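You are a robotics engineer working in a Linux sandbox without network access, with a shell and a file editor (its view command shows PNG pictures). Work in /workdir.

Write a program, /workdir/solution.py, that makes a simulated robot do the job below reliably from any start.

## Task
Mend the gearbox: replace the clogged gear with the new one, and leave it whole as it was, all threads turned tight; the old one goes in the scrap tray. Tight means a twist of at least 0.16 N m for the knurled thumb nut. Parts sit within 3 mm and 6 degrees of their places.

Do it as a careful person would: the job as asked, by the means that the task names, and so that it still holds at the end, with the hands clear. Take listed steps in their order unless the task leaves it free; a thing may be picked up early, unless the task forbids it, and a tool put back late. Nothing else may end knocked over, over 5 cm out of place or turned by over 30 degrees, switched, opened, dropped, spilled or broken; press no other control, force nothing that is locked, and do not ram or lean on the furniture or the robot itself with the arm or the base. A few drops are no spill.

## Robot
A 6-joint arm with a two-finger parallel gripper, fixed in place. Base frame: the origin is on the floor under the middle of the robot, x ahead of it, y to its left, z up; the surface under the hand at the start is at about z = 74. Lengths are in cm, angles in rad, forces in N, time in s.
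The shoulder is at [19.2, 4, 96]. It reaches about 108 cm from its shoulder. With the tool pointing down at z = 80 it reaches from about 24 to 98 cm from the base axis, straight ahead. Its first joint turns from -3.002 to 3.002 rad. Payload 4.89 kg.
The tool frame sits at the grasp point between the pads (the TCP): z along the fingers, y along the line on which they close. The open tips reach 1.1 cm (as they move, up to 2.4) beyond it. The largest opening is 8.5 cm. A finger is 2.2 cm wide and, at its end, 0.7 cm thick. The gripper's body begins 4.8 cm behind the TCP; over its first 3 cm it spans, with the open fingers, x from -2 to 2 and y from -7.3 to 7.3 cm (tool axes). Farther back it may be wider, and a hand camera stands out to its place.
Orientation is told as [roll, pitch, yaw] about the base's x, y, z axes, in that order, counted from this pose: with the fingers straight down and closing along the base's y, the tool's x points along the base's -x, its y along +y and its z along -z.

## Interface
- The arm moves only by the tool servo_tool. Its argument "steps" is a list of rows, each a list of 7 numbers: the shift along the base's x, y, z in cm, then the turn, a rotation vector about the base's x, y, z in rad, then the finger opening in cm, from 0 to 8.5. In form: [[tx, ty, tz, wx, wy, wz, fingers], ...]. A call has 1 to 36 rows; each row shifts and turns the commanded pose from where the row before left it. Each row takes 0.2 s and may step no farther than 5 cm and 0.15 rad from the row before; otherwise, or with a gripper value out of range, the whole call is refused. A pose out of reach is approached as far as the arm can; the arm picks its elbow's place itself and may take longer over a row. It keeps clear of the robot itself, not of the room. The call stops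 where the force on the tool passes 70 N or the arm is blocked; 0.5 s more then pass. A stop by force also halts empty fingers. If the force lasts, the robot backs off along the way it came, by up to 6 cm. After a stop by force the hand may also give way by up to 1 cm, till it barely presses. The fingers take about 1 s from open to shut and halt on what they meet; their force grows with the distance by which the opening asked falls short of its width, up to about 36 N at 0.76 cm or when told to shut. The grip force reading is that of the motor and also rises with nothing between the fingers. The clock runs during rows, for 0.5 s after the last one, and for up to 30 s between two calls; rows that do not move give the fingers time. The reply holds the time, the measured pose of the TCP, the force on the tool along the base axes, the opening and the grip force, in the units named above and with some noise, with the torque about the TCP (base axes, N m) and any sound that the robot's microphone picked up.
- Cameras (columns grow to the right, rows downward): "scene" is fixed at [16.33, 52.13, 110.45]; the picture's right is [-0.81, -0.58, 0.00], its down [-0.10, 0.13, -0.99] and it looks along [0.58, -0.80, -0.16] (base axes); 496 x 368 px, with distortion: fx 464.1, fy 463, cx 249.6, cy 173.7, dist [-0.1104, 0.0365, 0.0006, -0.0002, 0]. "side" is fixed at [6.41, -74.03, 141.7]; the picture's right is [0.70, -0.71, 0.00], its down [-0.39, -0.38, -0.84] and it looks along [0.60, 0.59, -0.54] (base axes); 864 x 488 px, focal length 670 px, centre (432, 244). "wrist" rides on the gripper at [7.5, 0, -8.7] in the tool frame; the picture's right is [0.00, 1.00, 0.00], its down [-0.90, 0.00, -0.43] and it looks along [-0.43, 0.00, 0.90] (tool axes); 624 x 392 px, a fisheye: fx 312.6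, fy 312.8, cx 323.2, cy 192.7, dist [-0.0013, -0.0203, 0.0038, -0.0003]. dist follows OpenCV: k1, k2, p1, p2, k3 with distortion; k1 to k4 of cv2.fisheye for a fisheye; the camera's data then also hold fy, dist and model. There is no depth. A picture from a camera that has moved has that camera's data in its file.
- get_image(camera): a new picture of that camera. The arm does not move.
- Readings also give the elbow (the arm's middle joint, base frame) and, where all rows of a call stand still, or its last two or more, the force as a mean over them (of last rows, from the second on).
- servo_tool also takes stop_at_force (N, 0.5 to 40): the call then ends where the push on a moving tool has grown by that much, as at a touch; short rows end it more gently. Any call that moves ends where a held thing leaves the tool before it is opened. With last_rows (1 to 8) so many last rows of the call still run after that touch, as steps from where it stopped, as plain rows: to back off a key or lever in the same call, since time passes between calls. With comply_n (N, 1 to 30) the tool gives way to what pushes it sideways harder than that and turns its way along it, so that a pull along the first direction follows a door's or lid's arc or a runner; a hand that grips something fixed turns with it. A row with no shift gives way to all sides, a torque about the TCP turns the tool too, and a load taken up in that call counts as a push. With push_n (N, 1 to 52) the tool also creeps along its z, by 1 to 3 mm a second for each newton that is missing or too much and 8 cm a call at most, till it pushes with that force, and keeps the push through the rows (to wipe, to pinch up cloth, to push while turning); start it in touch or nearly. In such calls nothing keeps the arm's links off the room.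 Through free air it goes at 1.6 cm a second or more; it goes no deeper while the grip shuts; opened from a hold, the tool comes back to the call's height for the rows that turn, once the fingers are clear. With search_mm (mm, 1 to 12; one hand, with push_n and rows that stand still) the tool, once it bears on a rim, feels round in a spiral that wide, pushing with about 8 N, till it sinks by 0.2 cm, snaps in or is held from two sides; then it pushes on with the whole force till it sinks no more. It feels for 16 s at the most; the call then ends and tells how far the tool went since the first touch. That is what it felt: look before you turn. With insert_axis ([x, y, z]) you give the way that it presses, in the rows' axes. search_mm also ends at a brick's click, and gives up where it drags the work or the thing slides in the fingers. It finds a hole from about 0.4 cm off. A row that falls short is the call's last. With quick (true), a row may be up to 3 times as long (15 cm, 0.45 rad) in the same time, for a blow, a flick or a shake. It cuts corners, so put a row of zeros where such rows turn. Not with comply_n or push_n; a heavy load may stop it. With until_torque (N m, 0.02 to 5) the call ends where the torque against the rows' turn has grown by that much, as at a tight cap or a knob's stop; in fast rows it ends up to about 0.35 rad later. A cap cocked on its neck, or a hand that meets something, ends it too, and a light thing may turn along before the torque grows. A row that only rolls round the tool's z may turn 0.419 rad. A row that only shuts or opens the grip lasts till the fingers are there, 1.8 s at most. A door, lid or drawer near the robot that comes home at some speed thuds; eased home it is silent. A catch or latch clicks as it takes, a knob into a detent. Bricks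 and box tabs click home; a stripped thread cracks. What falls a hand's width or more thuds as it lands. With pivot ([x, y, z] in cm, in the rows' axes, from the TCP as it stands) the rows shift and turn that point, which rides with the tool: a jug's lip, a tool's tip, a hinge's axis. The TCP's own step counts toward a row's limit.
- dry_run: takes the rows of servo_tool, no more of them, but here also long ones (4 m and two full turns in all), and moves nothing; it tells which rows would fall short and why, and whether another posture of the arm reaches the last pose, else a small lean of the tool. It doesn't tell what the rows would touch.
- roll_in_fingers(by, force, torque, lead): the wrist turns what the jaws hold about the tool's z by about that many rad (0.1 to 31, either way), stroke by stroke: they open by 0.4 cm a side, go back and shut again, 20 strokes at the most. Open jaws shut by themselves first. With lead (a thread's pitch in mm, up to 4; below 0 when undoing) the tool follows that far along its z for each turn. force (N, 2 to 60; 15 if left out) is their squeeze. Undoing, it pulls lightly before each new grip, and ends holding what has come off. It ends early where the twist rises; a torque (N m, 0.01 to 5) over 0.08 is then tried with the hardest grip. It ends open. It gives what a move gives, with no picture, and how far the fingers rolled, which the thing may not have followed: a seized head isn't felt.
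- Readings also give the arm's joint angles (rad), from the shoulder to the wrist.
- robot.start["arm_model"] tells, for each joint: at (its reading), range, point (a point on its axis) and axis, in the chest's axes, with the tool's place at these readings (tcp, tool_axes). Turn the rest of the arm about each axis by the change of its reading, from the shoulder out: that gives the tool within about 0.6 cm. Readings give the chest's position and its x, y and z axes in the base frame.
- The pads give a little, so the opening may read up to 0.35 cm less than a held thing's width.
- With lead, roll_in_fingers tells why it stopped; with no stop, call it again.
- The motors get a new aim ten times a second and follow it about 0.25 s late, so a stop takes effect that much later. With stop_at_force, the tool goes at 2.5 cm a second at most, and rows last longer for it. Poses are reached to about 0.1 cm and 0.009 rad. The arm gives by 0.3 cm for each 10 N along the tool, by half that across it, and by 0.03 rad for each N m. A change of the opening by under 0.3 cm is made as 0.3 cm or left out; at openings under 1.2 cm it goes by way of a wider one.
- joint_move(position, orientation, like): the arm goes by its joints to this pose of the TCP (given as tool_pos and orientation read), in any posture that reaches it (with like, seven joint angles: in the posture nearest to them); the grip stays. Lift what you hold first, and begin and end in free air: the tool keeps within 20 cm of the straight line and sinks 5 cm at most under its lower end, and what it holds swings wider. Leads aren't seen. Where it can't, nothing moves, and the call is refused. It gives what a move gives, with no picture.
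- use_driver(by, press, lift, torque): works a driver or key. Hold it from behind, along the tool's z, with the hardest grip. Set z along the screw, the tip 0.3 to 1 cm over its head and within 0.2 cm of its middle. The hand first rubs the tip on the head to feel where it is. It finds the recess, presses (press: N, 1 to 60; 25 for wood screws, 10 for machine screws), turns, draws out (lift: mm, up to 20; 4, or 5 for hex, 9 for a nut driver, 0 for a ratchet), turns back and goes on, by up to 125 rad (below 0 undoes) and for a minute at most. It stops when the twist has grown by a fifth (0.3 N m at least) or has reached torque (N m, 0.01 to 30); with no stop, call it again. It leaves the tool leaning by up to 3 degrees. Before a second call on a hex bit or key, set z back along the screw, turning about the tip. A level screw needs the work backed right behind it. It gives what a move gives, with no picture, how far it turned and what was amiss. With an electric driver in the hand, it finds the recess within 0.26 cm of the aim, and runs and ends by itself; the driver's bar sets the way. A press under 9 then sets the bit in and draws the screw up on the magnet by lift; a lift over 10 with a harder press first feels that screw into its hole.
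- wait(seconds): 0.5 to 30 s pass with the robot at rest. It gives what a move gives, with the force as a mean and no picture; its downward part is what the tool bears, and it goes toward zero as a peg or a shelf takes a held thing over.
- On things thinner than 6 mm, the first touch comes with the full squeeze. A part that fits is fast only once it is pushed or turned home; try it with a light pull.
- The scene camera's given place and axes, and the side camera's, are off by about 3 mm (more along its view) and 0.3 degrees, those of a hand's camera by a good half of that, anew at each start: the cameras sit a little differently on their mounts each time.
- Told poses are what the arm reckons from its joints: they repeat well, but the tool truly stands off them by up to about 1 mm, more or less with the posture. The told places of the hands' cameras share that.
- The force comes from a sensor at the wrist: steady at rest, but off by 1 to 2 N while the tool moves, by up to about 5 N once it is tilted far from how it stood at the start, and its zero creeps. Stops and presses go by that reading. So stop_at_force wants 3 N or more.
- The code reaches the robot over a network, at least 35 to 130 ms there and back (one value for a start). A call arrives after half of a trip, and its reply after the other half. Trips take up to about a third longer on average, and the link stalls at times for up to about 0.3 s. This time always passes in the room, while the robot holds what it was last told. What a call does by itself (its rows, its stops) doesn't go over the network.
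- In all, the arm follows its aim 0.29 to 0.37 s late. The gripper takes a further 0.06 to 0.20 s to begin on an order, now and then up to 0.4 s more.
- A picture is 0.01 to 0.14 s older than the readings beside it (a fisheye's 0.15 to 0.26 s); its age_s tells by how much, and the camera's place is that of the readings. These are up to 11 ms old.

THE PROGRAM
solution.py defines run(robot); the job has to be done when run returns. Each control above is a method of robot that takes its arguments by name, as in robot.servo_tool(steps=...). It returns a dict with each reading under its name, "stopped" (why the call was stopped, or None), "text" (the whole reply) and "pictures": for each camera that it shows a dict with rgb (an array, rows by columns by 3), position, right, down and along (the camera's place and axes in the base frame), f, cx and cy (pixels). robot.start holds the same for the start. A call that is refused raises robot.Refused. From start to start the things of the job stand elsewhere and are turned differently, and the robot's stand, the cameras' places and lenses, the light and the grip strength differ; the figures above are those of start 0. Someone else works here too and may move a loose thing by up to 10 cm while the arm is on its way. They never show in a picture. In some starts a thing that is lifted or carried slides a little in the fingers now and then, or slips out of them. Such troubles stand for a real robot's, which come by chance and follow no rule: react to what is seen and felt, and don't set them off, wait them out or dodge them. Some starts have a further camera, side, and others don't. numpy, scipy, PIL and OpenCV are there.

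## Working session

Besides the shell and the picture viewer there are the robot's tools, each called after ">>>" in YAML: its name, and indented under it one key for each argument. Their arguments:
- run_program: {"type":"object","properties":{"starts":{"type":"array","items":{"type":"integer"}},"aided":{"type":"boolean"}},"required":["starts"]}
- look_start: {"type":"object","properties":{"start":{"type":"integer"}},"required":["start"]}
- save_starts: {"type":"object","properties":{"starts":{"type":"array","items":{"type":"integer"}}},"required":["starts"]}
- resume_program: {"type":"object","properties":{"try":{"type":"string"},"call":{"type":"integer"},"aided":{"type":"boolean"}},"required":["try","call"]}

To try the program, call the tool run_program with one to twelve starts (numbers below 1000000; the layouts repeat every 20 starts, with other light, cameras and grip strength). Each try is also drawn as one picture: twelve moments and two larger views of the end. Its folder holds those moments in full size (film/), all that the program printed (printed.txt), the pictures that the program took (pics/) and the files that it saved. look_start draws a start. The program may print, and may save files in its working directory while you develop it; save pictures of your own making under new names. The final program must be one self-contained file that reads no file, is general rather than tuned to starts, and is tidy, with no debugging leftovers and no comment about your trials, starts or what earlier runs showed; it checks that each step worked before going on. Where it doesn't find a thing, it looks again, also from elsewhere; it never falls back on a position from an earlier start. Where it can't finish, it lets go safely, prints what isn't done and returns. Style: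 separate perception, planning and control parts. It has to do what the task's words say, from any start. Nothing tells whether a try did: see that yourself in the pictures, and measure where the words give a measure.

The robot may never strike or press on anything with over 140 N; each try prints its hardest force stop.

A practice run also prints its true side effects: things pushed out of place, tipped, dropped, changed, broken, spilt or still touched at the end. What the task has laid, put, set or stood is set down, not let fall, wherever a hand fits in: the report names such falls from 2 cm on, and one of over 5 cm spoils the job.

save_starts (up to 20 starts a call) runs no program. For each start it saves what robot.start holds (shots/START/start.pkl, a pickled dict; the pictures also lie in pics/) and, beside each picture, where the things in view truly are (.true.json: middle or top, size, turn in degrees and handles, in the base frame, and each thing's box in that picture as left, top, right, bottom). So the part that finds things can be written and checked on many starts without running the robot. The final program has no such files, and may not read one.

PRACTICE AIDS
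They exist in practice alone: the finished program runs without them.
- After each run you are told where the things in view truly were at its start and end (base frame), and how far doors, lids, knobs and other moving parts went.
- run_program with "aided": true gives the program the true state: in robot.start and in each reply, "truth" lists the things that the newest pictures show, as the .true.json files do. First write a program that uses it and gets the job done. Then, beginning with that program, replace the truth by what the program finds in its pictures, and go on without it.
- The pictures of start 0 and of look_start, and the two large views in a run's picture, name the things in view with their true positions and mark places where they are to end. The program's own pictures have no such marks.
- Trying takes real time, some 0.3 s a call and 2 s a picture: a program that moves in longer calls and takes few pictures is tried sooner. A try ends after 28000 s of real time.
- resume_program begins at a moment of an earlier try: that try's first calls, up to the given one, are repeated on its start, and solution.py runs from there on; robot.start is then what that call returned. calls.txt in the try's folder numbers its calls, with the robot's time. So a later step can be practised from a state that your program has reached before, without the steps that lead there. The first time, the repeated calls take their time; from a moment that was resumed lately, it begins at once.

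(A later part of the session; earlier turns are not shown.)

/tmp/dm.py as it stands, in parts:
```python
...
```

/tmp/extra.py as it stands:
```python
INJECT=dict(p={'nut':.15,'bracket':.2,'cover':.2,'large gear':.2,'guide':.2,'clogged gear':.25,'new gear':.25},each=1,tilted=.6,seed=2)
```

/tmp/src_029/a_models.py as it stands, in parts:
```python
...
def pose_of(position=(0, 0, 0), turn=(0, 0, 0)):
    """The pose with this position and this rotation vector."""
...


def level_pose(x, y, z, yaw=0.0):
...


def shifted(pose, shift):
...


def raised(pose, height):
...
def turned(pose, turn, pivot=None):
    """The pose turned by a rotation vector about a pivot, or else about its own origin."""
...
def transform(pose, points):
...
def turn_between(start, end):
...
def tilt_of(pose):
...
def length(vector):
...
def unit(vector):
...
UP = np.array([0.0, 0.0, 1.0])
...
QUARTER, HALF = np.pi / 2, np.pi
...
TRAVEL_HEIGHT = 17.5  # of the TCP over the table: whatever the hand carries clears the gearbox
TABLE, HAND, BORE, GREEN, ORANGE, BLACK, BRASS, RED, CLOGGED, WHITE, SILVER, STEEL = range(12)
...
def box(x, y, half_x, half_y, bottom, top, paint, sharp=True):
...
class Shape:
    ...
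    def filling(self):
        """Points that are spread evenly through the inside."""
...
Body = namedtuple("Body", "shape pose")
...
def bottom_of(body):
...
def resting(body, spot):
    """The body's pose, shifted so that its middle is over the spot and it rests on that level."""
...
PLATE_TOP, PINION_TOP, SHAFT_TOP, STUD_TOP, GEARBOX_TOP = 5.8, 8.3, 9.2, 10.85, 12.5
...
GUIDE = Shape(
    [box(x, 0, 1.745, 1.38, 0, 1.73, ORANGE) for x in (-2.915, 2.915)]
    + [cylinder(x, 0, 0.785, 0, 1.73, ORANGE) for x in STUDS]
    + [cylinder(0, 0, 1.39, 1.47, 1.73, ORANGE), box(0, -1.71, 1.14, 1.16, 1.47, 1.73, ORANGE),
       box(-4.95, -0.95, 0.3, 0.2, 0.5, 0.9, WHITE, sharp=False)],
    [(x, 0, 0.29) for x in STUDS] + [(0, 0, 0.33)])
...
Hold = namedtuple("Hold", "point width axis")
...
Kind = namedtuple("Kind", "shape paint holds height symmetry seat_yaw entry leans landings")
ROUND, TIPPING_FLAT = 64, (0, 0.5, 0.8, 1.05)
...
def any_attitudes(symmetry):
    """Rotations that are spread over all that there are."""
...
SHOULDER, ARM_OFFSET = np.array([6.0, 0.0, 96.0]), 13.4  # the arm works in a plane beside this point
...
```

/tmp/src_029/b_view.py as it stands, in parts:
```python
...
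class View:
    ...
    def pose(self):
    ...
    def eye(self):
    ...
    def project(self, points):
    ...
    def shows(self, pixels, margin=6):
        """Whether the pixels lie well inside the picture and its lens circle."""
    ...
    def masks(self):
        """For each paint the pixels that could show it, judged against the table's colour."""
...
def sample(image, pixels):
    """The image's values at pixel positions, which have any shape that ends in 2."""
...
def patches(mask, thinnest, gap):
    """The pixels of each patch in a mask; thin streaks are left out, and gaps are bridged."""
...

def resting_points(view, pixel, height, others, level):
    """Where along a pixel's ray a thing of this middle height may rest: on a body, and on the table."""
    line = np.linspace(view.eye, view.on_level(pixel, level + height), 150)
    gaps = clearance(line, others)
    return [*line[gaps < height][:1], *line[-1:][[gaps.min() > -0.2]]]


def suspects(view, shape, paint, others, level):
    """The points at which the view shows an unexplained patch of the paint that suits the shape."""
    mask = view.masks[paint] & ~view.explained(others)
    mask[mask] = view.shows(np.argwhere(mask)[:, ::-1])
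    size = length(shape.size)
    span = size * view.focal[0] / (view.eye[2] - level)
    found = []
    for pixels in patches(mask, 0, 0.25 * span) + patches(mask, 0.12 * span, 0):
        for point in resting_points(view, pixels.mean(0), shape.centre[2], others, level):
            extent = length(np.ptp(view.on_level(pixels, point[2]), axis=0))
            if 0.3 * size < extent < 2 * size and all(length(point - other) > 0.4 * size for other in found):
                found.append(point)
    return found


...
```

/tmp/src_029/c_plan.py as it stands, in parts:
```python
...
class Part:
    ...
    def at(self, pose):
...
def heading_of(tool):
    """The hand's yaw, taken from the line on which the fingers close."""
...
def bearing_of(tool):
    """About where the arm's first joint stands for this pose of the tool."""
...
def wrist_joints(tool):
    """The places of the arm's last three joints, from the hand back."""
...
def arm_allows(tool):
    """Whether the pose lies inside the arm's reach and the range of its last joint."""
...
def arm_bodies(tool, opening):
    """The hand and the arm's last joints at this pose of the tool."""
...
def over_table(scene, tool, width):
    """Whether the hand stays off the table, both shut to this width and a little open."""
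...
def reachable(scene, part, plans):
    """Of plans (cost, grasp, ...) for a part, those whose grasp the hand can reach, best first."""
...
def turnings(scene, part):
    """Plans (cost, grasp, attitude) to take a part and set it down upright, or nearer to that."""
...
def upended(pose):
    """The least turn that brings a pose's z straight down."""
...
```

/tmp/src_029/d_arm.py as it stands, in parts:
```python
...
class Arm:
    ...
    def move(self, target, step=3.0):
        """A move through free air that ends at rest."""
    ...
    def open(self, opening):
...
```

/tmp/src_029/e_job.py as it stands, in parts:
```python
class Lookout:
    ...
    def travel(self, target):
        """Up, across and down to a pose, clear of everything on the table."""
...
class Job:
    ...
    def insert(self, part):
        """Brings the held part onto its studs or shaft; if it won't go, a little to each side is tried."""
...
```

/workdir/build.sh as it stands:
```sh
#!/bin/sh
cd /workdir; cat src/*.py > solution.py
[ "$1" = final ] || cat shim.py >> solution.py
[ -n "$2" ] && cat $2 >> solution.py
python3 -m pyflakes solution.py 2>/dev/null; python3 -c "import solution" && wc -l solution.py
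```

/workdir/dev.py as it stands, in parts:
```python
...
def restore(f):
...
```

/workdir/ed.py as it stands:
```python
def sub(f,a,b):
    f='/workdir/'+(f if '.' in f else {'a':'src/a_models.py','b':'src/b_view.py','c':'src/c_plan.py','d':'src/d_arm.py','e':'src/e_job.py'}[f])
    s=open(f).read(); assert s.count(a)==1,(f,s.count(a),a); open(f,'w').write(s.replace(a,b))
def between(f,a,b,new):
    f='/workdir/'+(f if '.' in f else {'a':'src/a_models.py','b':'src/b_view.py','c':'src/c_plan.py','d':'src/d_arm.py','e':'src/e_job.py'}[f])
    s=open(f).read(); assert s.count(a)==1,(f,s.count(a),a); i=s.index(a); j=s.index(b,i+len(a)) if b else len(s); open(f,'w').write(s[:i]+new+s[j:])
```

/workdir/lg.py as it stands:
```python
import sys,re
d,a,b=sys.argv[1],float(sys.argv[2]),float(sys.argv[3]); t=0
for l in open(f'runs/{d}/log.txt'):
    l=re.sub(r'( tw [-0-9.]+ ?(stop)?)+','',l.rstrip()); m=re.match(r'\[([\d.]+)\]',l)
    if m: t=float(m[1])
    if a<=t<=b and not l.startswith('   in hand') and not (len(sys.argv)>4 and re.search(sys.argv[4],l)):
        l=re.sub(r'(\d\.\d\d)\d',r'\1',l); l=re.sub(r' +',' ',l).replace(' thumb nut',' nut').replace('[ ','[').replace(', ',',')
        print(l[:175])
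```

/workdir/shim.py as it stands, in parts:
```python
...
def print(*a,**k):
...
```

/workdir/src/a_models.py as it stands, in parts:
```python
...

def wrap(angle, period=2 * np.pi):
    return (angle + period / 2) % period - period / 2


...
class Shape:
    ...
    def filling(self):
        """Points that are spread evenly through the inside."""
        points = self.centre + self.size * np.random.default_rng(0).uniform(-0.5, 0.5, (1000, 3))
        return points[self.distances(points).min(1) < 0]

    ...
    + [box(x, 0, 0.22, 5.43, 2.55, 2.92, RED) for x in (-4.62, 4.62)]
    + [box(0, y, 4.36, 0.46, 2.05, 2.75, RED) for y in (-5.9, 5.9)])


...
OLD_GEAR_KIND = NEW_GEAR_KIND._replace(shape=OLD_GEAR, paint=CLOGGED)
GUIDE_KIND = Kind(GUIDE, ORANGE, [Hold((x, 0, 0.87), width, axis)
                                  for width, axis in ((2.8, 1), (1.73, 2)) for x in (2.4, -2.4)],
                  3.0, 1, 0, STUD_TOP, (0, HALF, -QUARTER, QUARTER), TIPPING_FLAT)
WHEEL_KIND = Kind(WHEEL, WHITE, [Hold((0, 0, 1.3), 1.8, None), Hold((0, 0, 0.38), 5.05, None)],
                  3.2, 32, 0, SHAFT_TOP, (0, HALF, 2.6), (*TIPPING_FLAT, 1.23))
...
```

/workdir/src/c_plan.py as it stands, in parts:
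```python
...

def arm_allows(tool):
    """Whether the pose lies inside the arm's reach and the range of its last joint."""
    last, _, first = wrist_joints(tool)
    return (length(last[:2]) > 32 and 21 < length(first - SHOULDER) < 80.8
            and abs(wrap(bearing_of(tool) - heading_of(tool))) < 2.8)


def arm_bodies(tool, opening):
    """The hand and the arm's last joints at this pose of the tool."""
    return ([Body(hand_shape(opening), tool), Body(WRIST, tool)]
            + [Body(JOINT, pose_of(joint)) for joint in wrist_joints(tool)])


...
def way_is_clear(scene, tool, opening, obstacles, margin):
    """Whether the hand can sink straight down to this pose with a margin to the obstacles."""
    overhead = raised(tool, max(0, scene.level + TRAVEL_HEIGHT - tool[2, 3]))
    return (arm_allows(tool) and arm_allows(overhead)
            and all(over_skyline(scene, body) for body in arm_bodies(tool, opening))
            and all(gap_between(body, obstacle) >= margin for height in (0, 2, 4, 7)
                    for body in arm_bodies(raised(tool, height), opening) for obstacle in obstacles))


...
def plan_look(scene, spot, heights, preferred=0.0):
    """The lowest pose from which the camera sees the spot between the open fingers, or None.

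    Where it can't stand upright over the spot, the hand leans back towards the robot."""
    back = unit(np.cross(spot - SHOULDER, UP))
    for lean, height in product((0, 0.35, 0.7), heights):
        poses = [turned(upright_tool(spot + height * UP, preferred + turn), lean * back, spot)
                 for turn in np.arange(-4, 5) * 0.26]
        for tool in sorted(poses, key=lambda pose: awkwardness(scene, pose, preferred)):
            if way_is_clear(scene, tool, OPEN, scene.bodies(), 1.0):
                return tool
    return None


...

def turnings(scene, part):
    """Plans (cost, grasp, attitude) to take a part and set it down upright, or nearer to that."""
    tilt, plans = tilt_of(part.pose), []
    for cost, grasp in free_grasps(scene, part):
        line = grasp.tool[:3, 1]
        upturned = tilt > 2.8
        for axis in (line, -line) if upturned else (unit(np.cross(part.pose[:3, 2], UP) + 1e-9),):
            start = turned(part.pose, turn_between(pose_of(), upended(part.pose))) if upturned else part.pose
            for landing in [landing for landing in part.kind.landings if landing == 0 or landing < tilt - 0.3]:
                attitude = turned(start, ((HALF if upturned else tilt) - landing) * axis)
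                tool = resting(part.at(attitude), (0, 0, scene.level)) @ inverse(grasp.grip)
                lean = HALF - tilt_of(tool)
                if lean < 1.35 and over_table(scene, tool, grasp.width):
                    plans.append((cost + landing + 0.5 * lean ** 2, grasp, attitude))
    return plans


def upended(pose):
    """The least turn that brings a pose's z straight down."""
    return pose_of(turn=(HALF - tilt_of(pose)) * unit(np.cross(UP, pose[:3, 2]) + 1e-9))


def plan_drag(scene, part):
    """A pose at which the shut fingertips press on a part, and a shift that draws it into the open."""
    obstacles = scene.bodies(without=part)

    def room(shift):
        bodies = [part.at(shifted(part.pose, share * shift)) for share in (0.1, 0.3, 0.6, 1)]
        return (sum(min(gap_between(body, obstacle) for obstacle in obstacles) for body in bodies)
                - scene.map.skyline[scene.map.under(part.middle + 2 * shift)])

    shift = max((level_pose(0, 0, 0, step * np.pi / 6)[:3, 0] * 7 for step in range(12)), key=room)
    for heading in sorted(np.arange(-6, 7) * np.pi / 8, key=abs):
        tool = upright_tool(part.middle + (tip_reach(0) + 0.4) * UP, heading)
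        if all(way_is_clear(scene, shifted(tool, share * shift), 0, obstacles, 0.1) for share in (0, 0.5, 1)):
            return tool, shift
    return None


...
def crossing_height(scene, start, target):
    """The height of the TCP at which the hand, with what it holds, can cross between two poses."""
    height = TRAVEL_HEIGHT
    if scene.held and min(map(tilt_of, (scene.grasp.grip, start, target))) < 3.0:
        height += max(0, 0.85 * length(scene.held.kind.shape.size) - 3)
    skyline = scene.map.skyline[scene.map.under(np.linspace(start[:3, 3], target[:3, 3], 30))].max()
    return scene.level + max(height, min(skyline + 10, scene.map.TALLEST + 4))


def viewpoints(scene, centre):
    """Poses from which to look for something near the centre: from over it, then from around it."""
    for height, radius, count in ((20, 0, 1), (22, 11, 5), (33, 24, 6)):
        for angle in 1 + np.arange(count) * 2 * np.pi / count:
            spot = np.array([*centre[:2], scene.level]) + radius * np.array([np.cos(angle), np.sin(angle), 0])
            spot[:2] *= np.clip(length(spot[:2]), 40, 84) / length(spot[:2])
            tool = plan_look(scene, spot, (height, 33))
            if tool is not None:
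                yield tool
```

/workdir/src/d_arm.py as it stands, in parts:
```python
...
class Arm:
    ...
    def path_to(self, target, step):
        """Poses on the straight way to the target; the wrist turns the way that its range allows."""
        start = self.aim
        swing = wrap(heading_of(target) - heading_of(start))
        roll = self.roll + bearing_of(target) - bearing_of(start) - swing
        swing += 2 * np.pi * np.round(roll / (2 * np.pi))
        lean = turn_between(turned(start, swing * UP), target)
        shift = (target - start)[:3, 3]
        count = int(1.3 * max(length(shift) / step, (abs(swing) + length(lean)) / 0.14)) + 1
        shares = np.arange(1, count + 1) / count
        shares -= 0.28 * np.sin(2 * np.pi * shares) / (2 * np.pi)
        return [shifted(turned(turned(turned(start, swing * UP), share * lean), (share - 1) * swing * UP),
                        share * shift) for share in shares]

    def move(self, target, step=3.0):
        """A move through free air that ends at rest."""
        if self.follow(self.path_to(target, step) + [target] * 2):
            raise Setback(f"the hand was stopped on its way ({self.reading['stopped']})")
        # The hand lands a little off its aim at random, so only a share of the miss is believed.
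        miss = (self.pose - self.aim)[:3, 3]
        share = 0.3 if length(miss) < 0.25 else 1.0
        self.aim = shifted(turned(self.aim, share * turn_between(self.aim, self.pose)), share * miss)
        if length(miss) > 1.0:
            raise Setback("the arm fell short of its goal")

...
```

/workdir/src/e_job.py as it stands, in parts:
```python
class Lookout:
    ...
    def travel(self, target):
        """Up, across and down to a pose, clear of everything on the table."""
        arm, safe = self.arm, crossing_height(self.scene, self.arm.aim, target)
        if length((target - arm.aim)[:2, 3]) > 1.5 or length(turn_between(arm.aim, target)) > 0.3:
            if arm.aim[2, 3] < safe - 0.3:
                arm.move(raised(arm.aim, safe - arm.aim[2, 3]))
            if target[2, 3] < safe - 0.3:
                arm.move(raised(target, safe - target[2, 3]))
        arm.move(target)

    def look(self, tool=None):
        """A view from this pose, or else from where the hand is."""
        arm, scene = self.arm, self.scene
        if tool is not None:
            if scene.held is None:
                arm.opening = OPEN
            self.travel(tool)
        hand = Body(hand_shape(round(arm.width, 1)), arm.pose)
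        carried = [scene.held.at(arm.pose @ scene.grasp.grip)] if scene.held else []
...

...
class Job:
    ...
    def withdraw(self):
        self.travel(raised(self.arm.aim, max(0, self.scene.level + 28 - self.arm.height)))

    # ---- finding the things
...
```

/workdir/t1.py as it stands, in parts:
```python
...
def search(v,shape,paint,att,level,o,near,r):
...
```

View /workdir/v/a.png

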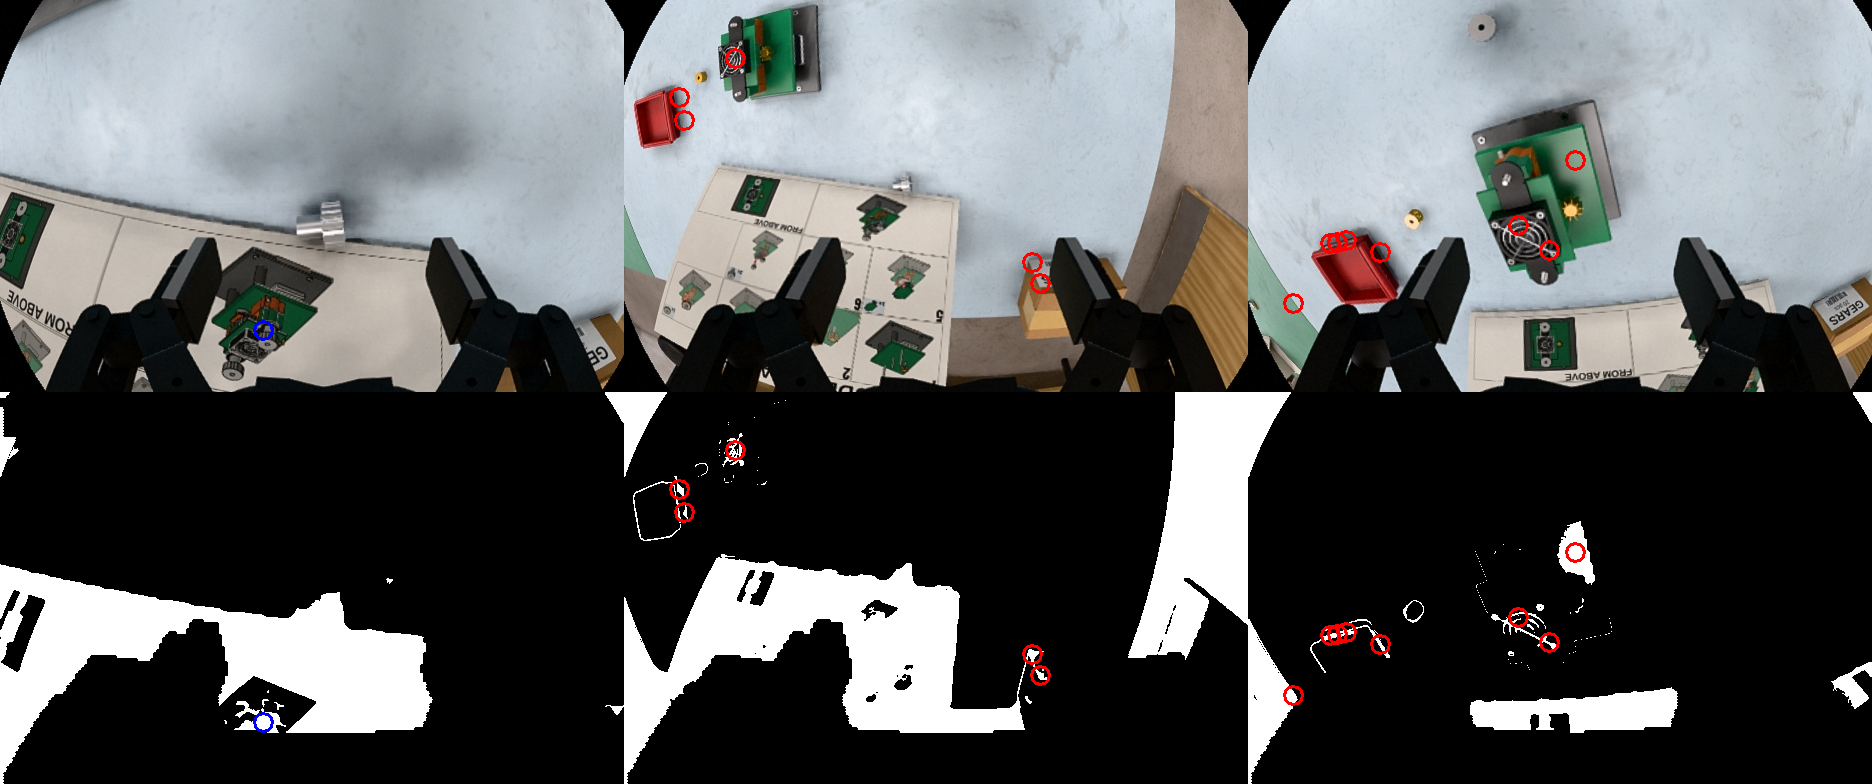

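```bash
cd /workdir && cat > /tmp/lab.py <<'EOF'
import sys; sys.path.insert(0,'/workdir')
from dev import *
for f in ['027_start101/p009','027_start103/p008','027_start100/p021']:
    s,v,st=restore(f'/workdir/runs/{f}.pkl'); T=level_pose(*(st['frame'][:2,3]+(6,-30)),st['level'])
    y,z=np.meshgrid(np.arange(-5.4,5.5,.1),np.arange(0,2.4,.1)); px=v.project(transform(T,np.c_[np.full(y.size,-4.5),y.ravel(),z.ravel()]))
    g=sample(v.rgb,px)[:,1].reshape(y.shape)>60; g[:2]=False; g[:,:3]=False
    print(f,y[g].min(),y[g].max(),z[g].min(),z[g].max())
EOF
python3 /tmp/lab.py; grep -l leaflet runs/029_start60/pics/*.json | head -2; ls runs/029_start60/pics | head -5
```

```text
027_start101/p009 -3.9000000000000057 4.799999999999963 0.2 2.2
027_start103/p008 -5.100000000000001 5.399999999999961 0.2 2.0
027_start100/p021 -5.100000000000001 3.8999999999999666 0.2 2.3000000000000003
000_scene.json
000_scene.png
000_side.json
000_side.png
000_wrist.json
```

```bash
cd /workdir && cat > /tmp/e3.py <<'EOF'
import sys; sys.path.insert(0,'/workdir')
from ed import *
sub('a','''    + [box(0, y, 4.36, 0.46, 2.05, 2.75, RED) for y in (-5.9, 5.9)])''','''    + [box(0, y, 4.36, 0.46, 2.05, 2.75, RED) for y in (-5.9, 5.9)]
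    + [box(x, 0, 0.01, 3.9, 0.4, 2.1, STEEL, sharp=False) for x in (-4.46, 4.46)])''')
sub('a','''def wrap(angle''','''def lean_of(pose):
    """The least turn that brings a z that points straight down to this pose's z."""
    return (np.pi - tilt_of(pose)) * unit(np.cross(pose[:3, 2], (0, 0, 1)) + 1e-12)


def wrap(angle''')
between('a','GUIDE_KIND = Kind(','WHEEL_KIND','''GUIDE_KIND = Kind(GUIDE, ORANGE, [Hold((x, y, 0.87), width, axis)
                                  for y, width, axis in ((0, 2.8, 1), (0, 1.73, 2), (-0.7, 1.73, 2))
                                  for x in (2.4, -2.4)],
                  3.0, 1, 0, STUD_TOP, (0, HALF, -QUARTER, QUARTER), (0, 0.5, 0.8))
''')
sub('b','''def resting_points(''','''def bulk(region, radius):
    """A region without whatever is too narrow for a disc of this radius."""
    return ndimage.distance_transform_edt(ndimage.distance_transform_edt(region) <= radius) <= radius


def resting_points(''')
sub('b','''    mask[mask] = view.shows(np.argwhere(mask)[:, ::-1])
    size = length(shape.size)
    span = size * view.focal[0] / (view.eye[2] - level)
    found = []
    for pixels in patches(mask, 0, 0.25 * span) + patches(mask, 0.12 * span, 0):
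''','''    mask[mask] = view.shows(np.argwhere(mask)[:, ::-1])
    size = length(shape.size)
    span = size * view.focal[0] / (view.eye[2] - level)
    jutting = mask & ~bulk(mask | ~view.masks[TABLE], 0.5 * span)
    found = []
    for pixels in patches(mask, 0, 0.25 * span) + patches(mask, 0.12 * span, 0) + patches(jutting, 0.2 * span, 0):
''')
sub('c','''            start = turned(part.pose, turn_between(pose_of(), upended(part.pose))) if upturned else part.pose
''','''            start = turned(part.pose, -lean_of(part.pose)) if upturned else part.pose
''')
between('c','def upended(pose):','def plan_drag','')
sub('c','''    Where it can't stand upright over the spot, the hand leans back towards the robot."""''','''    Where it can't stand upright over the spot, the hand leans towards the robot or away from it."""''')
sub('c','product((0, 0.35, 0.7), heights)','product((0, 0.35, -0.35, 0.7), heights)')
sub('c','''def viewpoints(''','''def overhead(tool, height):
    """The pose at this height over a pose, or as high over it as the arm reaches."""
    poses = [raised(tool, rise) for rise in np.arange(height - tool[2, 3], 0.3, -1)]
    return next(filter(arm_allows, poses), None)


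def viewpoints(''')
sub('c','''    overhead = raised(tool, max(0, scene.level + TRAVEL_HEIGHT - tool[2, 3]))
    return (arm_allows(tool) and arm_allows(overhead)
''','''    return (arm_allows(tool) and arm_allows(raised(tool, max(0, scene.level + TRAVEL_HEIGHT - tool[2, 3])))
''')
between('d','''        start = self.aim
        swing = wrap(''','''    def move(''','''        start, shift = self.aim, (target - self.aim)[:3, 3]
        leans = np.array([lean_of(start), lean_of(target)])
        upright = turned(start, -leans[0])
        swing = wrap(heading_of(turned(target, -leans[1])) - heading_of(upright))
        roll = self.roll + bearing_of(target) - bearing_of(start) - swing
        swing += 2 * np.pi * np.round(roll / (2 * np.pi))
        count = int(1.3 * max(length(shift) / step, (abs(swing) + length(leans[1] - leans[0])) / 0.14)) + 1
        shares = np.arange(1, count + 1) / count
        shares -= 0.28 * np.sin(2 * np.pi * shares) / (2 * np.pi)
        return [shifted(turned(turned(upright, share * swing * UP), (1 - share, share) @ leans), share * shift)
                for share in shares]

''')
sub('e','''            if arm.aim[2, 3] < safe - 0.3:
                arm.move(raised(arm.aim, safe - arm.aim[2, 3]))
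            if target[2, 3] < safe - 0.3:
                arm.move(raised(target, safe - target[2, 3]))
''','''            for pose in (overhead(arm.aim, safe), overhead(target, safe)):
                if pose is not None:
                    arm.move(pose)
''')
sub('e','''        self.travel(raised(self.arm.aim, max(0, self.scene.level + 28 - self.arm.height)))
''','''        pose = overhead(self.arm.aim, self.scene.level + 28)
        if pose is not None:
            self.arm.move(pose)
''')
EOF
python3 /tmp/e3.py && python3 /tmp/dm.py 029_start60 'first thumb' 43 45 7
```

```text
(no output)
```

View /workdir/v/a.png

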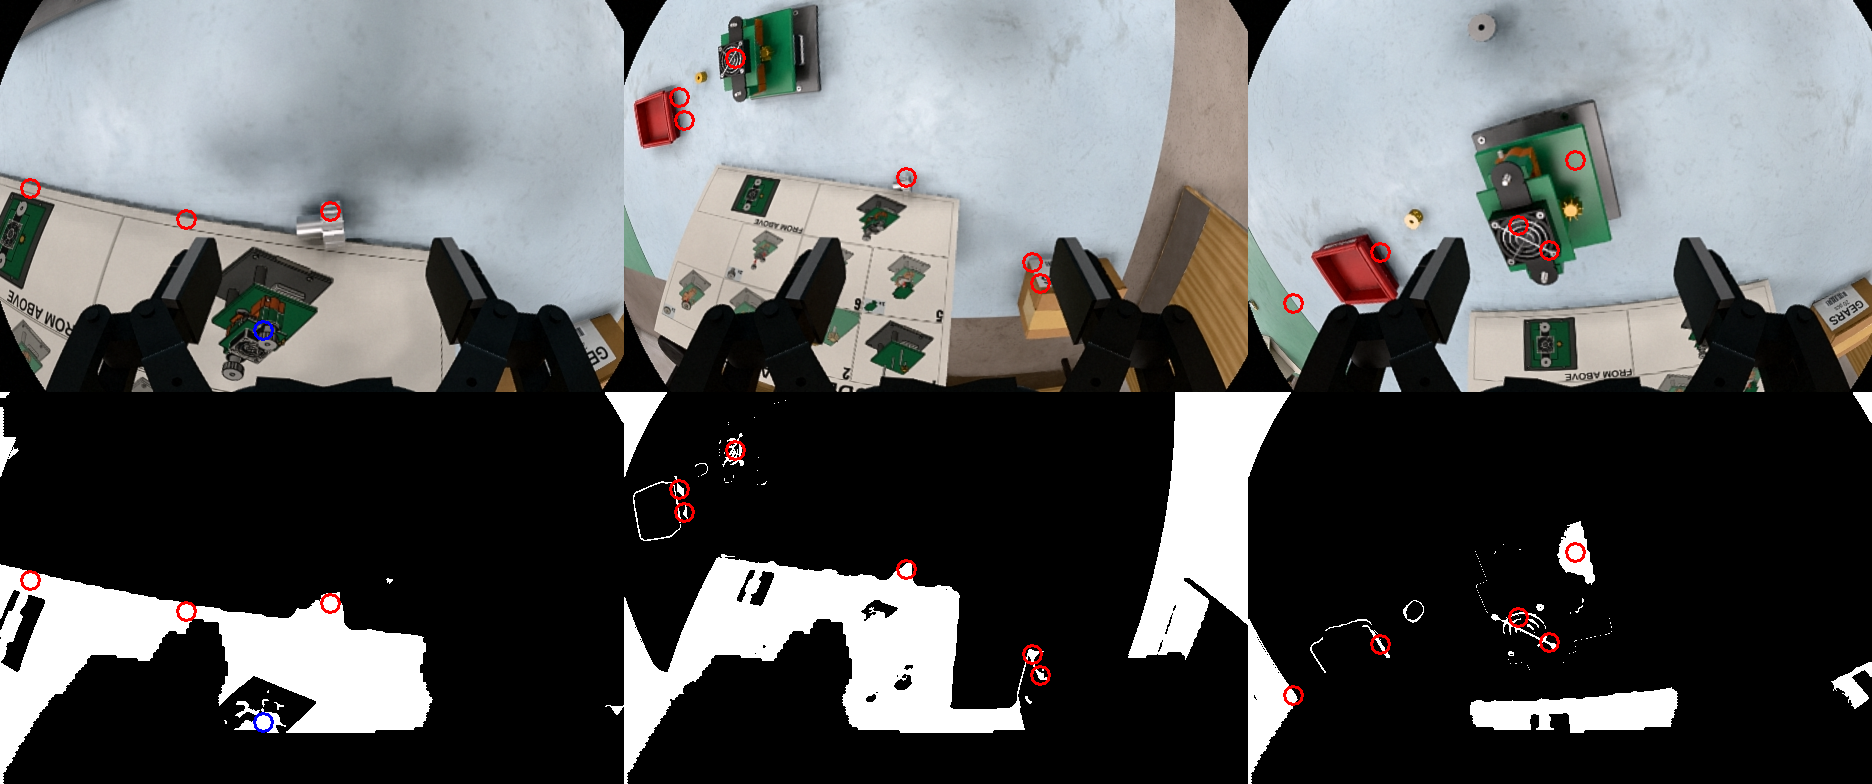

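```bash
cd /workdir && cat > /tmp/e4.py <<'EOF'
import sys; sys.path.insert(0,'/workdir')
from ed import *
sub('b','''    jutting = mask & ~bulk(mask | ~view.masks[TABLE], 0.5 * span)
''','''    jutting = mask & ~bulk(~bulk(view.masks[TABLE] & ~mask, 0.25 * span), 0.5 * span)
''')
between('c','def overhead(','def viewpoints(','')
between('c','def arm_allows(','def arm_bodies(','''def within_reach(tool):
    last, _, first = wrist_joints(tool)
    return length(last[:2]) > 32 and 21 < length(first - SHOULDER) < 80.8


def overhead(scene, tool, height=TRAVEL_HEIGHT):
    """The pose raised to this height over the table; at the end of the reach as low as the travel height."""
    for height in [*np.arange(height, TRAVEL_HEIGHT, -1), TRAVEL_HEIGHT]:
        above = raised(tool, max(0, scene.level + height - tool[2, 3]))
        if within_reach(above):
            break
    return above


def arm_allows(scene, tool):
    """Whether the arm can come down to the pose, with its last joint inside its range."""
    return (within_reach(tool) and within_reach(overhead(scene, tool))
            and abs(wrap(bearing_of(tool) - heading_of(tool))) < 2.8)


''')
sub('c','''    return (arm_allows(tool) and arm_allows(raised(tool, max(0, scene.level + TRAVEL_HEIGHT - tool[2, 3])))
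''','''    return (arm_allows(scene, tool)
''')
sub('c','''    """The height of the TCP at which the hand, with what it holds, can cross between two poses."""''','''    """How high over the table the hand, with what it holds, can cross between two poses."""''')
sub('c','    return scene.level + max(height, min(skyline','    return max(height, min(skyline')
sub('e','''            for pose in (overhead(arm.aim, safe), overhead(target, safe)):
                if pose is not None:
                    arm.move(pose)
''','''            for pose in (arm.aim, target):
                above = overhead(self.scene, pose, safe)
                if above[2, 3] > pose[2, 3] + 0.3:
                    arm.move(above)
''')
sub('e','''        pose = overhead(self.arm.aim, self.scene.level + 28)
        if pose is not None:
            self.arm.move(pose)
''','''        self.arm.move(overhead(self.scene, self.arm.aim, 28))
''')
sub('e','''        arm, scene = self.arm, self.scene
        arm.move(raised(arm.aim, scene.level + TRAVEL_HEIGHT - arm.aim[2, 3]))
''','''        arm, scene = self.arm, self.scene
        arm.move(overhead(scene, arm.aim))
''')
EOF
python3 /tmp/e4.py && grep -n "arm_allows\|crossing_height" src/*.py shim.py && cat > /tmp/tg.py <<'EOF'
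import sys; sys.path.insert(0,'/workdir')
from dev import *
# quasi-static check: for each kind and resting attitude, where does the best plan let the part go, and how does it settle?
def settle(shape,pose):
    com=shape.filling.mean(0); H=lambda p:transform(p,com)[2]-bottom_of(Body(shape,p)); p=pose
    for step in (.05,.02):
        for _ in range(200):
            c=min((turned(p,step*np.array([np.cos(a),np.sin(a),0])) for a in np.arange(24)*np.pi/12),key=H)
            if H(c)>=H(p)-1e-5: break
            p=c
    return p
s,v,st=restore('runs/029_start66/p016.pkl'); rng=np.random.default_rng(0)
for name in ['filament guide','gear cover','fan bracket','large gear','first thumb nut','new gear']:
    q=[x for x in s.parts if x.name==name][0]; old=q.pose,q.mounted; q.mounted=False; rests={}
    for a in any_attitudes(8)[:60]:
        p=settle(q.kind.shape,a); key=tuple(np.round(p[2,:3]*5).astype(int)) if q.kind.symmetry<10 else int(round(tilt_of(p)*6))
        if q.kind.symmetry==2: key=(abs(key[0]),abs(key[1]),key[2])
        rests.setdefault(key,[]).append(p)
    for key,L in sorted(rests.items(),key=lambda x:-len(x[1])):
        p=L[0]; chain=[f'{np.round(p[2,:3],1)} n={len(L)} tilt {tilt_of(p):.2f}']
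        for k in range(4):
            if tilt_of(p)<.1: break
            q.pose=resting(q.at(p),(62,15,s.level)); plan=next(reachable(s,q,turnings(s,q)),None)
            if plan is None: chain.append('NO PLAN'); break
            g,att=plan; p=settle(q.kind.shape,att); chain.append(f'w{g.width} let go {tilt_of(att):.2f} -> {tilt_of(p):.2f}')
        if len(chain)>1: print(name,' | '.join(chain),flush=True)
    q.pose,q.mounted=old
EOF
time python3 /tmp/tg.py; python3 /tmp/dm.py 029_start60 'first thumb' 43 45 7
```

```text
src/c_plan.py:110:def arm_allows(scene, tool):
src/c_plan.py:148:    return (arm_allows(scene, tool)
src/c_plan.py:321:def crossing_height(scene, start, target):
src/e_job.py:12:        arm, safe = self.arm, crossing_height(self.scene, self.arm.aim, target)
filament guide [-0. -0. -1.] n=30 tilt 3.14 | NO PLAN
filament guide [-0. -1.  0.] n=4 tilt 1.57 | w1.73 let go 0.80 -> 0.76 | NO PLAN
filament guide [ 0.  -0.9 -0.5] n=1 tilt 2.11 | NO PLAN
filament guide [ 0.  -0.8  0.6] n=1 tilt 0.97 | NO PLAN
gear cover [ 0.  0. -1.] n=33 tilt 3.14 | w2.72 let go 1.05 -> 0.00
gear cover [-0.   0.6  0.8] n=12 tilt 0.61 | NO PLAN
gear cover [ 0. -1.  0.] n=2 tilt 1.56 | w2.12 let go 1.05 -> 0.70 | NO PLAN
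gear cover [ 1.   0.2 -0. ] n=2 tilt 1.57 | w2.12 let go 0.50 -> 0.00
fan bracket [ 0. -0. -1.] n=32 tilt 3.14 | w2.18 let go 1.05 -> 0.00
fan bracket [-0.  1.  0.] n=7 tilt 1.57 | w1.35 let go 1.05 -> 0.01
large gear [-0.  0. -1.] n=35 tilt 3.14 | w5.05 let go 1.23 -> 0.00
large gear [0.3 1.  0. ] n=6 tilt 1.57 | w5.05 let go 0.50 -> 0.01
first thumb nut [0.6 0.8 0. ] n=21 tilt 1.57 | w2.35 let go 0.00 -> 0.00
first thumb nut [-0.  0. -1.] n=20 tilt 3.14 | w1.2 let go 1.57 -> 1.57 | w2.35 let go 0.00 -> 0.00
first thumb nut [0.1 0.9 0.4] n=18 tilt 1.17 | w2.35 let go 0.00 -> 0.00
new gear [ 0.2  1.  -0. ] n=30 tilt 1.57 | w1.78 let go 0.40 -> 0.01
new gear [-0.  0. -1.] n=19 tilt 3.13 | NO PLAN
real	0m7.802s
user	0m7.946s
sys	0m0.048s
```

```bash
cd /workdir && cat > /tmp/st.py <<'EOF'
import glob,re,collections
T=collections.defaultdict(collections.Counter); R=collections.defaultdict(collections.Counter)
for f in sorted(glob.glob('/workdir/runs/02[2-9]*/log.txt')):
    last=None; pend=None
    for l in open(f):
        m=re.search(r'located (.*?) \[.*tilt ([\d.]+)',l)
        if m and 'tray' not in m[1]:
            n=m[1].replace('first ','').replace('second ',''); t=round(float(m[2]),1)
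            if pend: R[n][f'{pend}->{t}']+=1; pend=None
            elif last=='drop': T[n][t]+=1
            last=t
        if 'DROP' in l: last='drop'; pend=None
        m=re.search(r'free grasp (.*?) w ([\d.]+).*-> tilt ([\d.]+)',l)
        if m and 'clogged' not in m[1]: pend=f'{last}:w{m[2]}@{m[3]}'
for n in T: print(n,sorted(T[n].items()),'\n    ',dict(R[n]))
EOF
python3 /tmp/st.py
```

```text
thumb nut [(0.0, 12), (1.2, 11), (1.3, 1), (1.6, 4), (1.9, 1), (3.1, 10)] 
     {'3.1:w1.2@1.57->1.6': 10, '1.2:w2.35@0.0->0.0': 12, '1.6:w2.35@0.0->0.0': 13, '0.0:w2.35@0.0->0.0': 1, '1.2:w2.35@1.17->1.2': 1, '1.6:w2.35@1.57->1.6': 2, '1.3:w2.35@0.0->0.0': 1}
fan bracket [(0.0, 18), (3.1, 5)] 
     {'3.1:w2.18@1.05->0.0': 5, '0.1:w4.0@0.0->0.0': 1, '3.1:w2.18@3.14->3.1': 1}
large gear [(0.0, 15), (2.9, 1), (3.1, 5)] 
     {'3.1:w5.05@1.23->0.0': 4, '2.9:w5.05@1.05->0.0': 1, '3.1:w5.05@3.14->3.1': 1}
filament guide [(0.0, 25), (0.2, 1), (1.6, 2), (2.8, 1), (3.1, 8)] 
     {'3.1:w2.8@1.05->0.0': 8, '0.2:w2.8@0.0->0.0': 1, '3.1:w2.8@3.06->3.1': 1, '3.1:w2.8@3.14->3.1': 2, '1.6:w1.73@1.57->1.6': 1, '1.6:w1.73@1.05->1.6': 11, '0.0:w2.8@0.0->0.0': 2}
clogged gear [(0.0, 13), (1.6, 2), (1.7, 1), (2.0, 1)] 
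     {}
new gear [(0.0, 12), (1.6, 5), (3.1, 1)] 
     {'1.6:w1.78@0.4->0.0': 5, '1.6:w1.78@1.57->1.6': 2, '1.6:w1.4@1.56->1.6': 1, '1.6:w1.4@1.57->1.6': 1, '3.1:w1.78@3.14->0.0': 1}
gear cover [(0.0, 10), (3.1, 12)] 
     {'3.1:w2.72@1.05->0.0': 10, '3.1:w5.4@1.05->0.0': 1, '3.1:w2.72@3.14->3.1': 3}
```

```bash
cd /workdir && cat > /tmp/e5.py <<'EOF'
import sys; sys.path.insert(0,'/workdir')
from ed import *
sub('a','(0, HALF, -QUARTER, QUARTER), (0, 0.5, 0.8))','(0, HALF, -QUARTER, QUARTER), TIPPING_FLAT)')
sub('a','uniform(-0.5, 0.5, (1000, 3))','uniform(-0.5, 0.5, (3000, 3))')
sub('c','''def turnings(scene, part):''','''def tips_upright(shape, attitude):
    """Whether a part that is let go in this attitude, or a little steeper, sinks onto its foot."""
    axis, weight = unit(np.cross(attitude[:3, 2], UP)), shape.filling.mean(0)
    poses = [turned(attitude, angle * axis) for angle in np.linspace(-0.1, tilt_of(attitude), 10)]
    return (np.diff([transform(pose, weight)[2] - bottom_of(Body(shape, pose)) for pose in poses]) < 0).all()


def turnings(scene, part):''')
sub('c','''                if lean < 1.35 and over_table(scene, tool, grasp.width):
''','''                if (lean < 1.35 and over_table(scene, tool, grasp.width)
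                        and (landing in part.kind.leans or tips_upright(part.kind.shape, attitude))):
''')
EOF
python3 /tmp/e5.py; cat > /tmp/tg.py <<'EOF'
import sys; sys.path.insert(0,'/workdir')
from dev import *
s,v,st=restore('runs/029_start66/p016.pkl')
for name,leans in [('filament guide',(HALF,-QUARTER,2.36)),('gear cover',(HALF,QUARTER)),('fan bracket',(HALF,QUARTER)),('large gear',(HALF,2.9,2.6,QUARTER)),('first thumb nut',(HALF,QUARTER,1.17)),('new gear',(QUARTER,))]:
    q=[x for x in s.parts if x.name==name][0]; old=q.pose,q.mounted; q.mounted=False
    for lean in leans:
        out=[]; t=time.time()
        for yaw in (0,1,2):
            q.pose=resting(q.at(level_pose(0,0,0,yaw)@pose_of(turn=(lean,0,0))),(62,18,s.level)); plan=next(reachable(s,q,turnings(s,q)),None)
            out.append('none' if plan is None else f'w{plan[0].width} lean {HALF-tilt_of(plan[0].tool):.2f} @{tilt_of(plan[1]):.2f}')
        print(name,round(lean,2),out,f'{(time.time()-t)/3:.1f}s')
    q.pose,q.mounted=old
EOF
python3 /tmp/tg.py; python3 lg.py 029_start58 470 640 'confirm|tw |pull|leads|anyhow' | cut -c1-150
```

```text
filament guide 3.14 ['w2.8 lean 0.79 @1.05', 'w2.8 lean 1.05 @1.05', 'w2.8 lean 0.79 @1.05'] 0.1s
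filament guide -1.57 ['w1.73 lean 0.00 @0.80', 'w1.73 lean 0.00 @0.80', 'w1.73 lean 0.00 @0.80'] 0.4s
filament guide 2.36 ['none', 'none', 'none'] 1.0s
gear cover 3.14 ['w2.72 lean 0.79 @1.05', 'w2.72 lean 1.05 @1.05', 'w2.72 lean 1.05 @1.05'] 0.2s
gear cover 1.57 ['w2.12 lean 0.00 @1.05', 'w2.12 lean 0.00 @1.05', 'w2.12 lean 0.00 @1.05'] 0.2s
fan bracket 3.14 ['w2.18 lean 0.79 @1.05', 'w2.18 lean 0.79 @1.05', 'w2.18 lean 1.05 @1.05'] 0.2s
fan bracket 1.57 ['w1.35 lean 0.00 @1.05', 'w1.35 lean 0.00 @1.05', 'w1.35 lean 0.00 @1.05'] 0.1s
large gear 3.14 ['w5.05 lean 0.79 @1.23', 'w5.05 lean 0.79 @1.23', 'w5.05 lean 0.79 @1.23'] 0.9s
large gear 2.9 ['w5.05 lean 0.79 @1.05', 'w5.05 lean 0.79 @1.05', 'w5.05 lean 1.05 @1.05'] 0.7s
large gear 2.6 ['w5.05 lean 0.79 @0.80', 'w5.05 lean 0.79 @1.05', 'w5.05 lean 1.05 @0.80'] 0.3s
large gear 1.57 ['w5.05 lean 0.52 @0.50', 'w5.05 lean 0.52 @0.50', 'w5.05 lean 0.52 @0.50'] 0.5s
first thumb nut 3.14 ['w1.2 lean 1.05 @1.57', 'w1.2 lean 1.05 @1.57', 'w1.2 lean 1.05 @1.57'] 0.7s
first thumb nut 1.57 ['w2.35 lean 0.79 @0.00', 'w2.35 lean 0.79 @0.00', 'w2.35 lean 0.79 @0.00'] 0.1s
first thumb nut 1.17 ['w2.35 lean 0.26 @0.00', 'w2.35 lean 0.52 @0.00', 'w2.35 lean 0.52 @0.00'] 0.0s
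new gear 1.57 ['w1.78 lean 0.52 @0.40', 'w1.78 lean 0.52 @0.40', 'w1.78 lean 0.52 @0.40'] 0.0s
[472.3] DROP filament guide at [63.58,-16.89,91.39] None 3.49,-2.44] chest position: [0.01,-0.0,96.0] chest axes: [[1.0,0.0,0.0],[0.0,1.0,0.001],[0.0,
[473.4] == s12 take off the filament guide
[500.1] located filament guide [62.05 -35.53 76.09] yaw 1.42 tilt 1.57 [([62.1,-35.4,76.1],-7.0,90)]
[529.0] located filament guide [62.06 -35.50 76.09] yaw 1.42 tilt 1.57 [([62.1,-35.4,76.1],-7.0,90)]
[545.0] grip 1.76 36.8 miss [-0.00 -0.05 0.05 ]
[546.2] free grasp filament guide w 1.73 lean 0.26 heading 1.42 -> tilt 1.57 lean 0.26
[558.4] touch(3.5) at [52.97,-43.55,76.81] left 2.04 [-0.8,-0.5,-0.2]
[591.0] located filament guide [51.49 -47.05 76.09] yaw 1.16 tilt 1.57 [([51.5,-47.0,76.1],-23.0,90)]
[617.1] grip 1.76 37.1 miss [0.00 -0.01 0.02]
[618.3] free grasp filament guide w 1.73 lean 0.0 heading 1.16 -> tilt 1.05 lean 0.52
[635.7] touch(3.5) at [61.09,33.1,77.32] left 2.04 [2.1,-1.6,-0.1]
```

```bash
cd /workdir && cat resume.py; python3 resume.py runs/029_start66 s08 "MAX_STEPS=1"
```

```text
"""python3 resume.py RUN STATE [extra code] -> builds solution.py resuming from that state; prints the call number"""
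import sys,pickle,base64,zlib,re,subprocess
run,name=sys.argv[1:3]
st=pickle.load(open(f'{run}/{name}.pkl','rb'))[1]
calls=[(int(l.split()[0]),float(l.split()[1]),l.split()[3]) for l in open(f'{run}/calls.txt') if re.match(r'\d+ [\d.]+ s',l)]
n=min(calls,key=lambda c:abs(c[1]-st['time']))
open('/tmp/extra.py','w').write(f"import base64,zlib\nRESUME=pickle.loads(zlib.decompress(base64.b64decode({base64.b64encode(zlib.compress(pickle.dumps(st)))!r})))\n"+(sys.argv[3] if len(sys.argv)>3 else '')+'\n')
subprocess.run(['./build.sh','dev','/tmp/extra.py'])
print('state time',st['time'],st['step'],'-> call',n)
2007 solution.py
state time 392.2 take off the filament guide -> call (188, 392.2, 'servo_tool')
```

>>> resume_program:
  try: "029_start66"
  call: 188
  aided: true

```text
start 66: the program ran to its end; ended at 555 s after 62 calls; force stops 0; side effects: none; picture: runs/030_start66/film.png
truly, at the start (base frame, cm): new gear middle [55.5, -0.1, 74.7], turned 24.0 degrees; filament guide middle [58.0, -10.7, 80.7], turned -90.0 degrees; large reduction gear middle [58.0, -10.0, 82.4], turned -90.0 degrees; gear cover middle [58.0, -10.0, 82.6], turned -90.0 degrees; bracket fan middle [58.0, -10.0, 84.4], turned -90.0 degrees; knurled thumb nut middle [53.8, -10.0, 85.2], turned -90.0 degrees; knurled thumb nut middle [62.2, -10.0, 85.2], turned -90.0 degrees; scrap tray top [64.0, -40.0, 74.4], turned -90.0 degrees
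truly, at the end (base frame, cm): new gear middle [55.5, -0.1, 74.7], turned 24.0 degrees; filament guide middle [48.2, -38.0, 74.9], turned -90.0 degrees; large reduction gear middle [42.5, -26.4, 74.9], turned -90.0 degrees; gear cover middle [47.0, 9.0, 75.1], turned -90.0 degrees; bracket fan middle [41.5, -16.5, 74.7], turned -90.0 degrees; knurled thumb nut middle [51.5, -23.5, 75.2], turned -103.0 degrees; knurled thumb nut middle [45.0, -2.5, 75.2], turned -104.0 degrees; clogged gear middle [58.0, -10.0, 80.5], turned -90.0 degrees; scrap tray top [64.0, -40.0, 74.4], turned -90.0 degrees; scrap tray middle [64.0, -40.0, 75.5], turned -90.0 degrees
[554.5] The gearbox is mended.
```

```bash
cd /workdir && python3 resume.py runs/029_start60 s04 "MAX_STEPS=1"
```

```text
2007 solution.py
state time 269.3 take off the first thumb nut -> call (122, 269.3, 'servo_tool')
```

>>> resume_program:
  try: "029_start60"
  call: 122
  aided: true

```text
start 60: the program ran to its end; ended at 703 s after 171 calls; force stops 0; side effects: none; picture: runs/031_start60/film.png
truly, at the start (base frame, cm): new gear middle [63.8, -30.5, 74.7], turned 106.0 degrees; filament guide middle [63.0, -15.7, 80.7], turned -90.0 degrees; large reduction gear middle [63.0, -15.0, 82.4], turned -90.0 degrees; gear cover middle [63.0, -15.0, 82.6], turned -90.0 degrees; bracket fan middle [63.0, -15.0, 84.4], turned -90.0 degrees; knurled thumb nut middle [58.8, -15.0, 85.2], turned -90.0 degrees; knurled thumb nut middle [67.2, -15.0, 85.2], turned -90.0 degrees; clogged gear middle [63.0, -15.0, 80.5], turned -90.0 degrees; scrap tray top [69.0, -45.0, 74.4], turned -90.0 degrees
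truly, at the end (base frame, cm): new gear middle [63.8, -30.5, 74.7], turned 106.0 degrees; filament guide middle [63.0, -15.7, 80.7], turned -90.0 degrees; large reduction gear middle [63.0, -15.0, 82.4], turned -90.0 degrees; gear cover middle [63.0, -15.0, 82.6], turned -90.0 degrees; bracket fan middle [63.0, -15.0, 84.4], turned -90.0 degrees; knurled thumb nut middle [47.9, -15.4, 75.2], turned -101.0 degrees; knurled thumb nut middle [51.0, -6.0, 75.2], turned -11.0 degrees; clogged gear middle [63.0, -15.0, 80.5], turned -90.0 degrees; scrap tray top [69.0, -45.0, 74.4], turned -90.0 degrees
[702.8] The gearbox is mended.
```

```bash
cd /workdir && python3 lg.py 031_start60 0 800 'confirm|tw |pull' | sed 's/\[(\[47.9.*//' | cut -c1-150 | tail -16; python3 resume.py runs/029_start64 s12 "MAX_STEPS=1"
```

```text
 p38 leads first nut: [[82.7,2.8,75.3],[69.6,-37.6,76.1],[89.2,6.0,75.3],[85.5,-33.6,75.3],[98.3,6.1,75.3],[99.0,8.4,75.3],[98.6,13.4,75.3],[102.6,12.
 p41 anyhow 3 views at [83.09 3.10 75.31]: [83.06 2.98 75.25] yaw 0.13 tilt 1.57 e 0.81 c 1.00 cpu 4
[588.7] located first nut [83.06 2.98 75.25] yaw 0.13 tilt 1.57 
 p42 spot first nut: None
[601.1] located first nut [83.09 2.95 75.25] yaw 0.12 tilt 1.57 
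[615.8] grip 2.37 40.9 miss [0.03 0. -0.07]
[617.1] free grasp first nut w 2.35 lean 0.79 heading -1.44 -> tilt 0.0 lean 0.79
[633.2] touch(3.5) at [57.22,7.34,76.78] left 1.9 [0.2,3.4,0.6]
 p43 leads first nut: [[56.9,6.0,75.3],[84.4,-5.9,75.3],[56.7,44.3,75.3]] 
 p46 anyhow 3 views at [56.97 6.00 75.31]: [56.49 6.06 75.31] yaw 0.64 tilt 0.00 e 0.81 c 1.00 cpu 4
[667.9] located first nut [56.49 6.06 75.31] yaw 0.64 tilt 0.00 
[684.2] grip 2.32 40.6 miss [0.04 0.04 0.01]
[696.5] touch(3.5) at [51.1,-6.01,78.02] left 2.19 [0.8,0.3,0.7]
 p47 spot first nut: [51.02 -6.03 74.08 ] yaw -0.00 tilt 0.00 e 0.83 c 0.99
[699.4] located first nut [51.05 -6.01 75.31] yaw 0.58 tilt 0.00 
The gearbox is mended.
2007 solution.py
state time 647.1 scrap the clogged gear -> call (282, 647.1, 'servo_tool')
```

>>> resume_program:
  try: "029_start64"
  call: 282
  aided: true

```text
start 64: the program ran to its end; ended at 749 s after 48 calls; force stops 0; side effects: none; picture: runs/032_start64/film.png
truly, at the start (base frame, cm): new gear middle [65.8, -13.9, 74.7], turned 37.0 degrees; filament guide middle [68.0, -25.7, 80.7], turned -90.0 degrees; large reduction gear middle [68.0, -25.0, 82.4], turned -90.0 degrees; gear cover middle [68.0, -25.0, 82.6], turned -90.0 degrees; bracket fan middle [68.0, -25.0, 84.4], turned -90.0 degrees; knurled thumb nut middle [63.8, -25.0, 85.2], turned -90.0 degrees; knurled thumb nut middle [72.2, -25.0, 85.2], turned -90.0 degrees; scrap tray top [74.0, -55.0, 74.4], turned -90.0 degrees
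truly, at the end (base frame, cm): new gear middle [65.8, -13.9, 74.7], turned 37.0 degrees; filament guide middle [62.8, 6.3, 74.9], turned 135.0 degrees; large reduction gear middle [64.5, -3.5, 74.9], turned -90.0 degrees; gear cover middle [57.7, -36.8, 75.1], turned -83.0 degrees; bracket fan middle [54.1, -11.5, 74.7], turned -90.0 degrees; knurled thumb nut middle [53.0, -26.0, 75.2], turned -92.0 degrees; knurled thumb nut middle [62.9, -39.2, 75.2], turned -98.0 degrees; clogged gear middle [73.8, -54.5, 75.3], turned -90.0 degrees; scrap tray top [74.0, -55.0, 74.4], turned -90.0 degrees; scrap tray middle [74.0, -55.0, 75.5], turned -90.0 degrees; leaflet middle [100.1, -20.9, 87.3], turned -79.0 degrees
[748.7] The gearbox is mended.
```

```bash
cd /workdir && python3 resume.py runs/029_start59 s09 "MAX_STEPS=1"
```

```text
2007 solution.py
state time 800.2 take off the gear cover -> call (334, 800.2, 'servo_tool')
```

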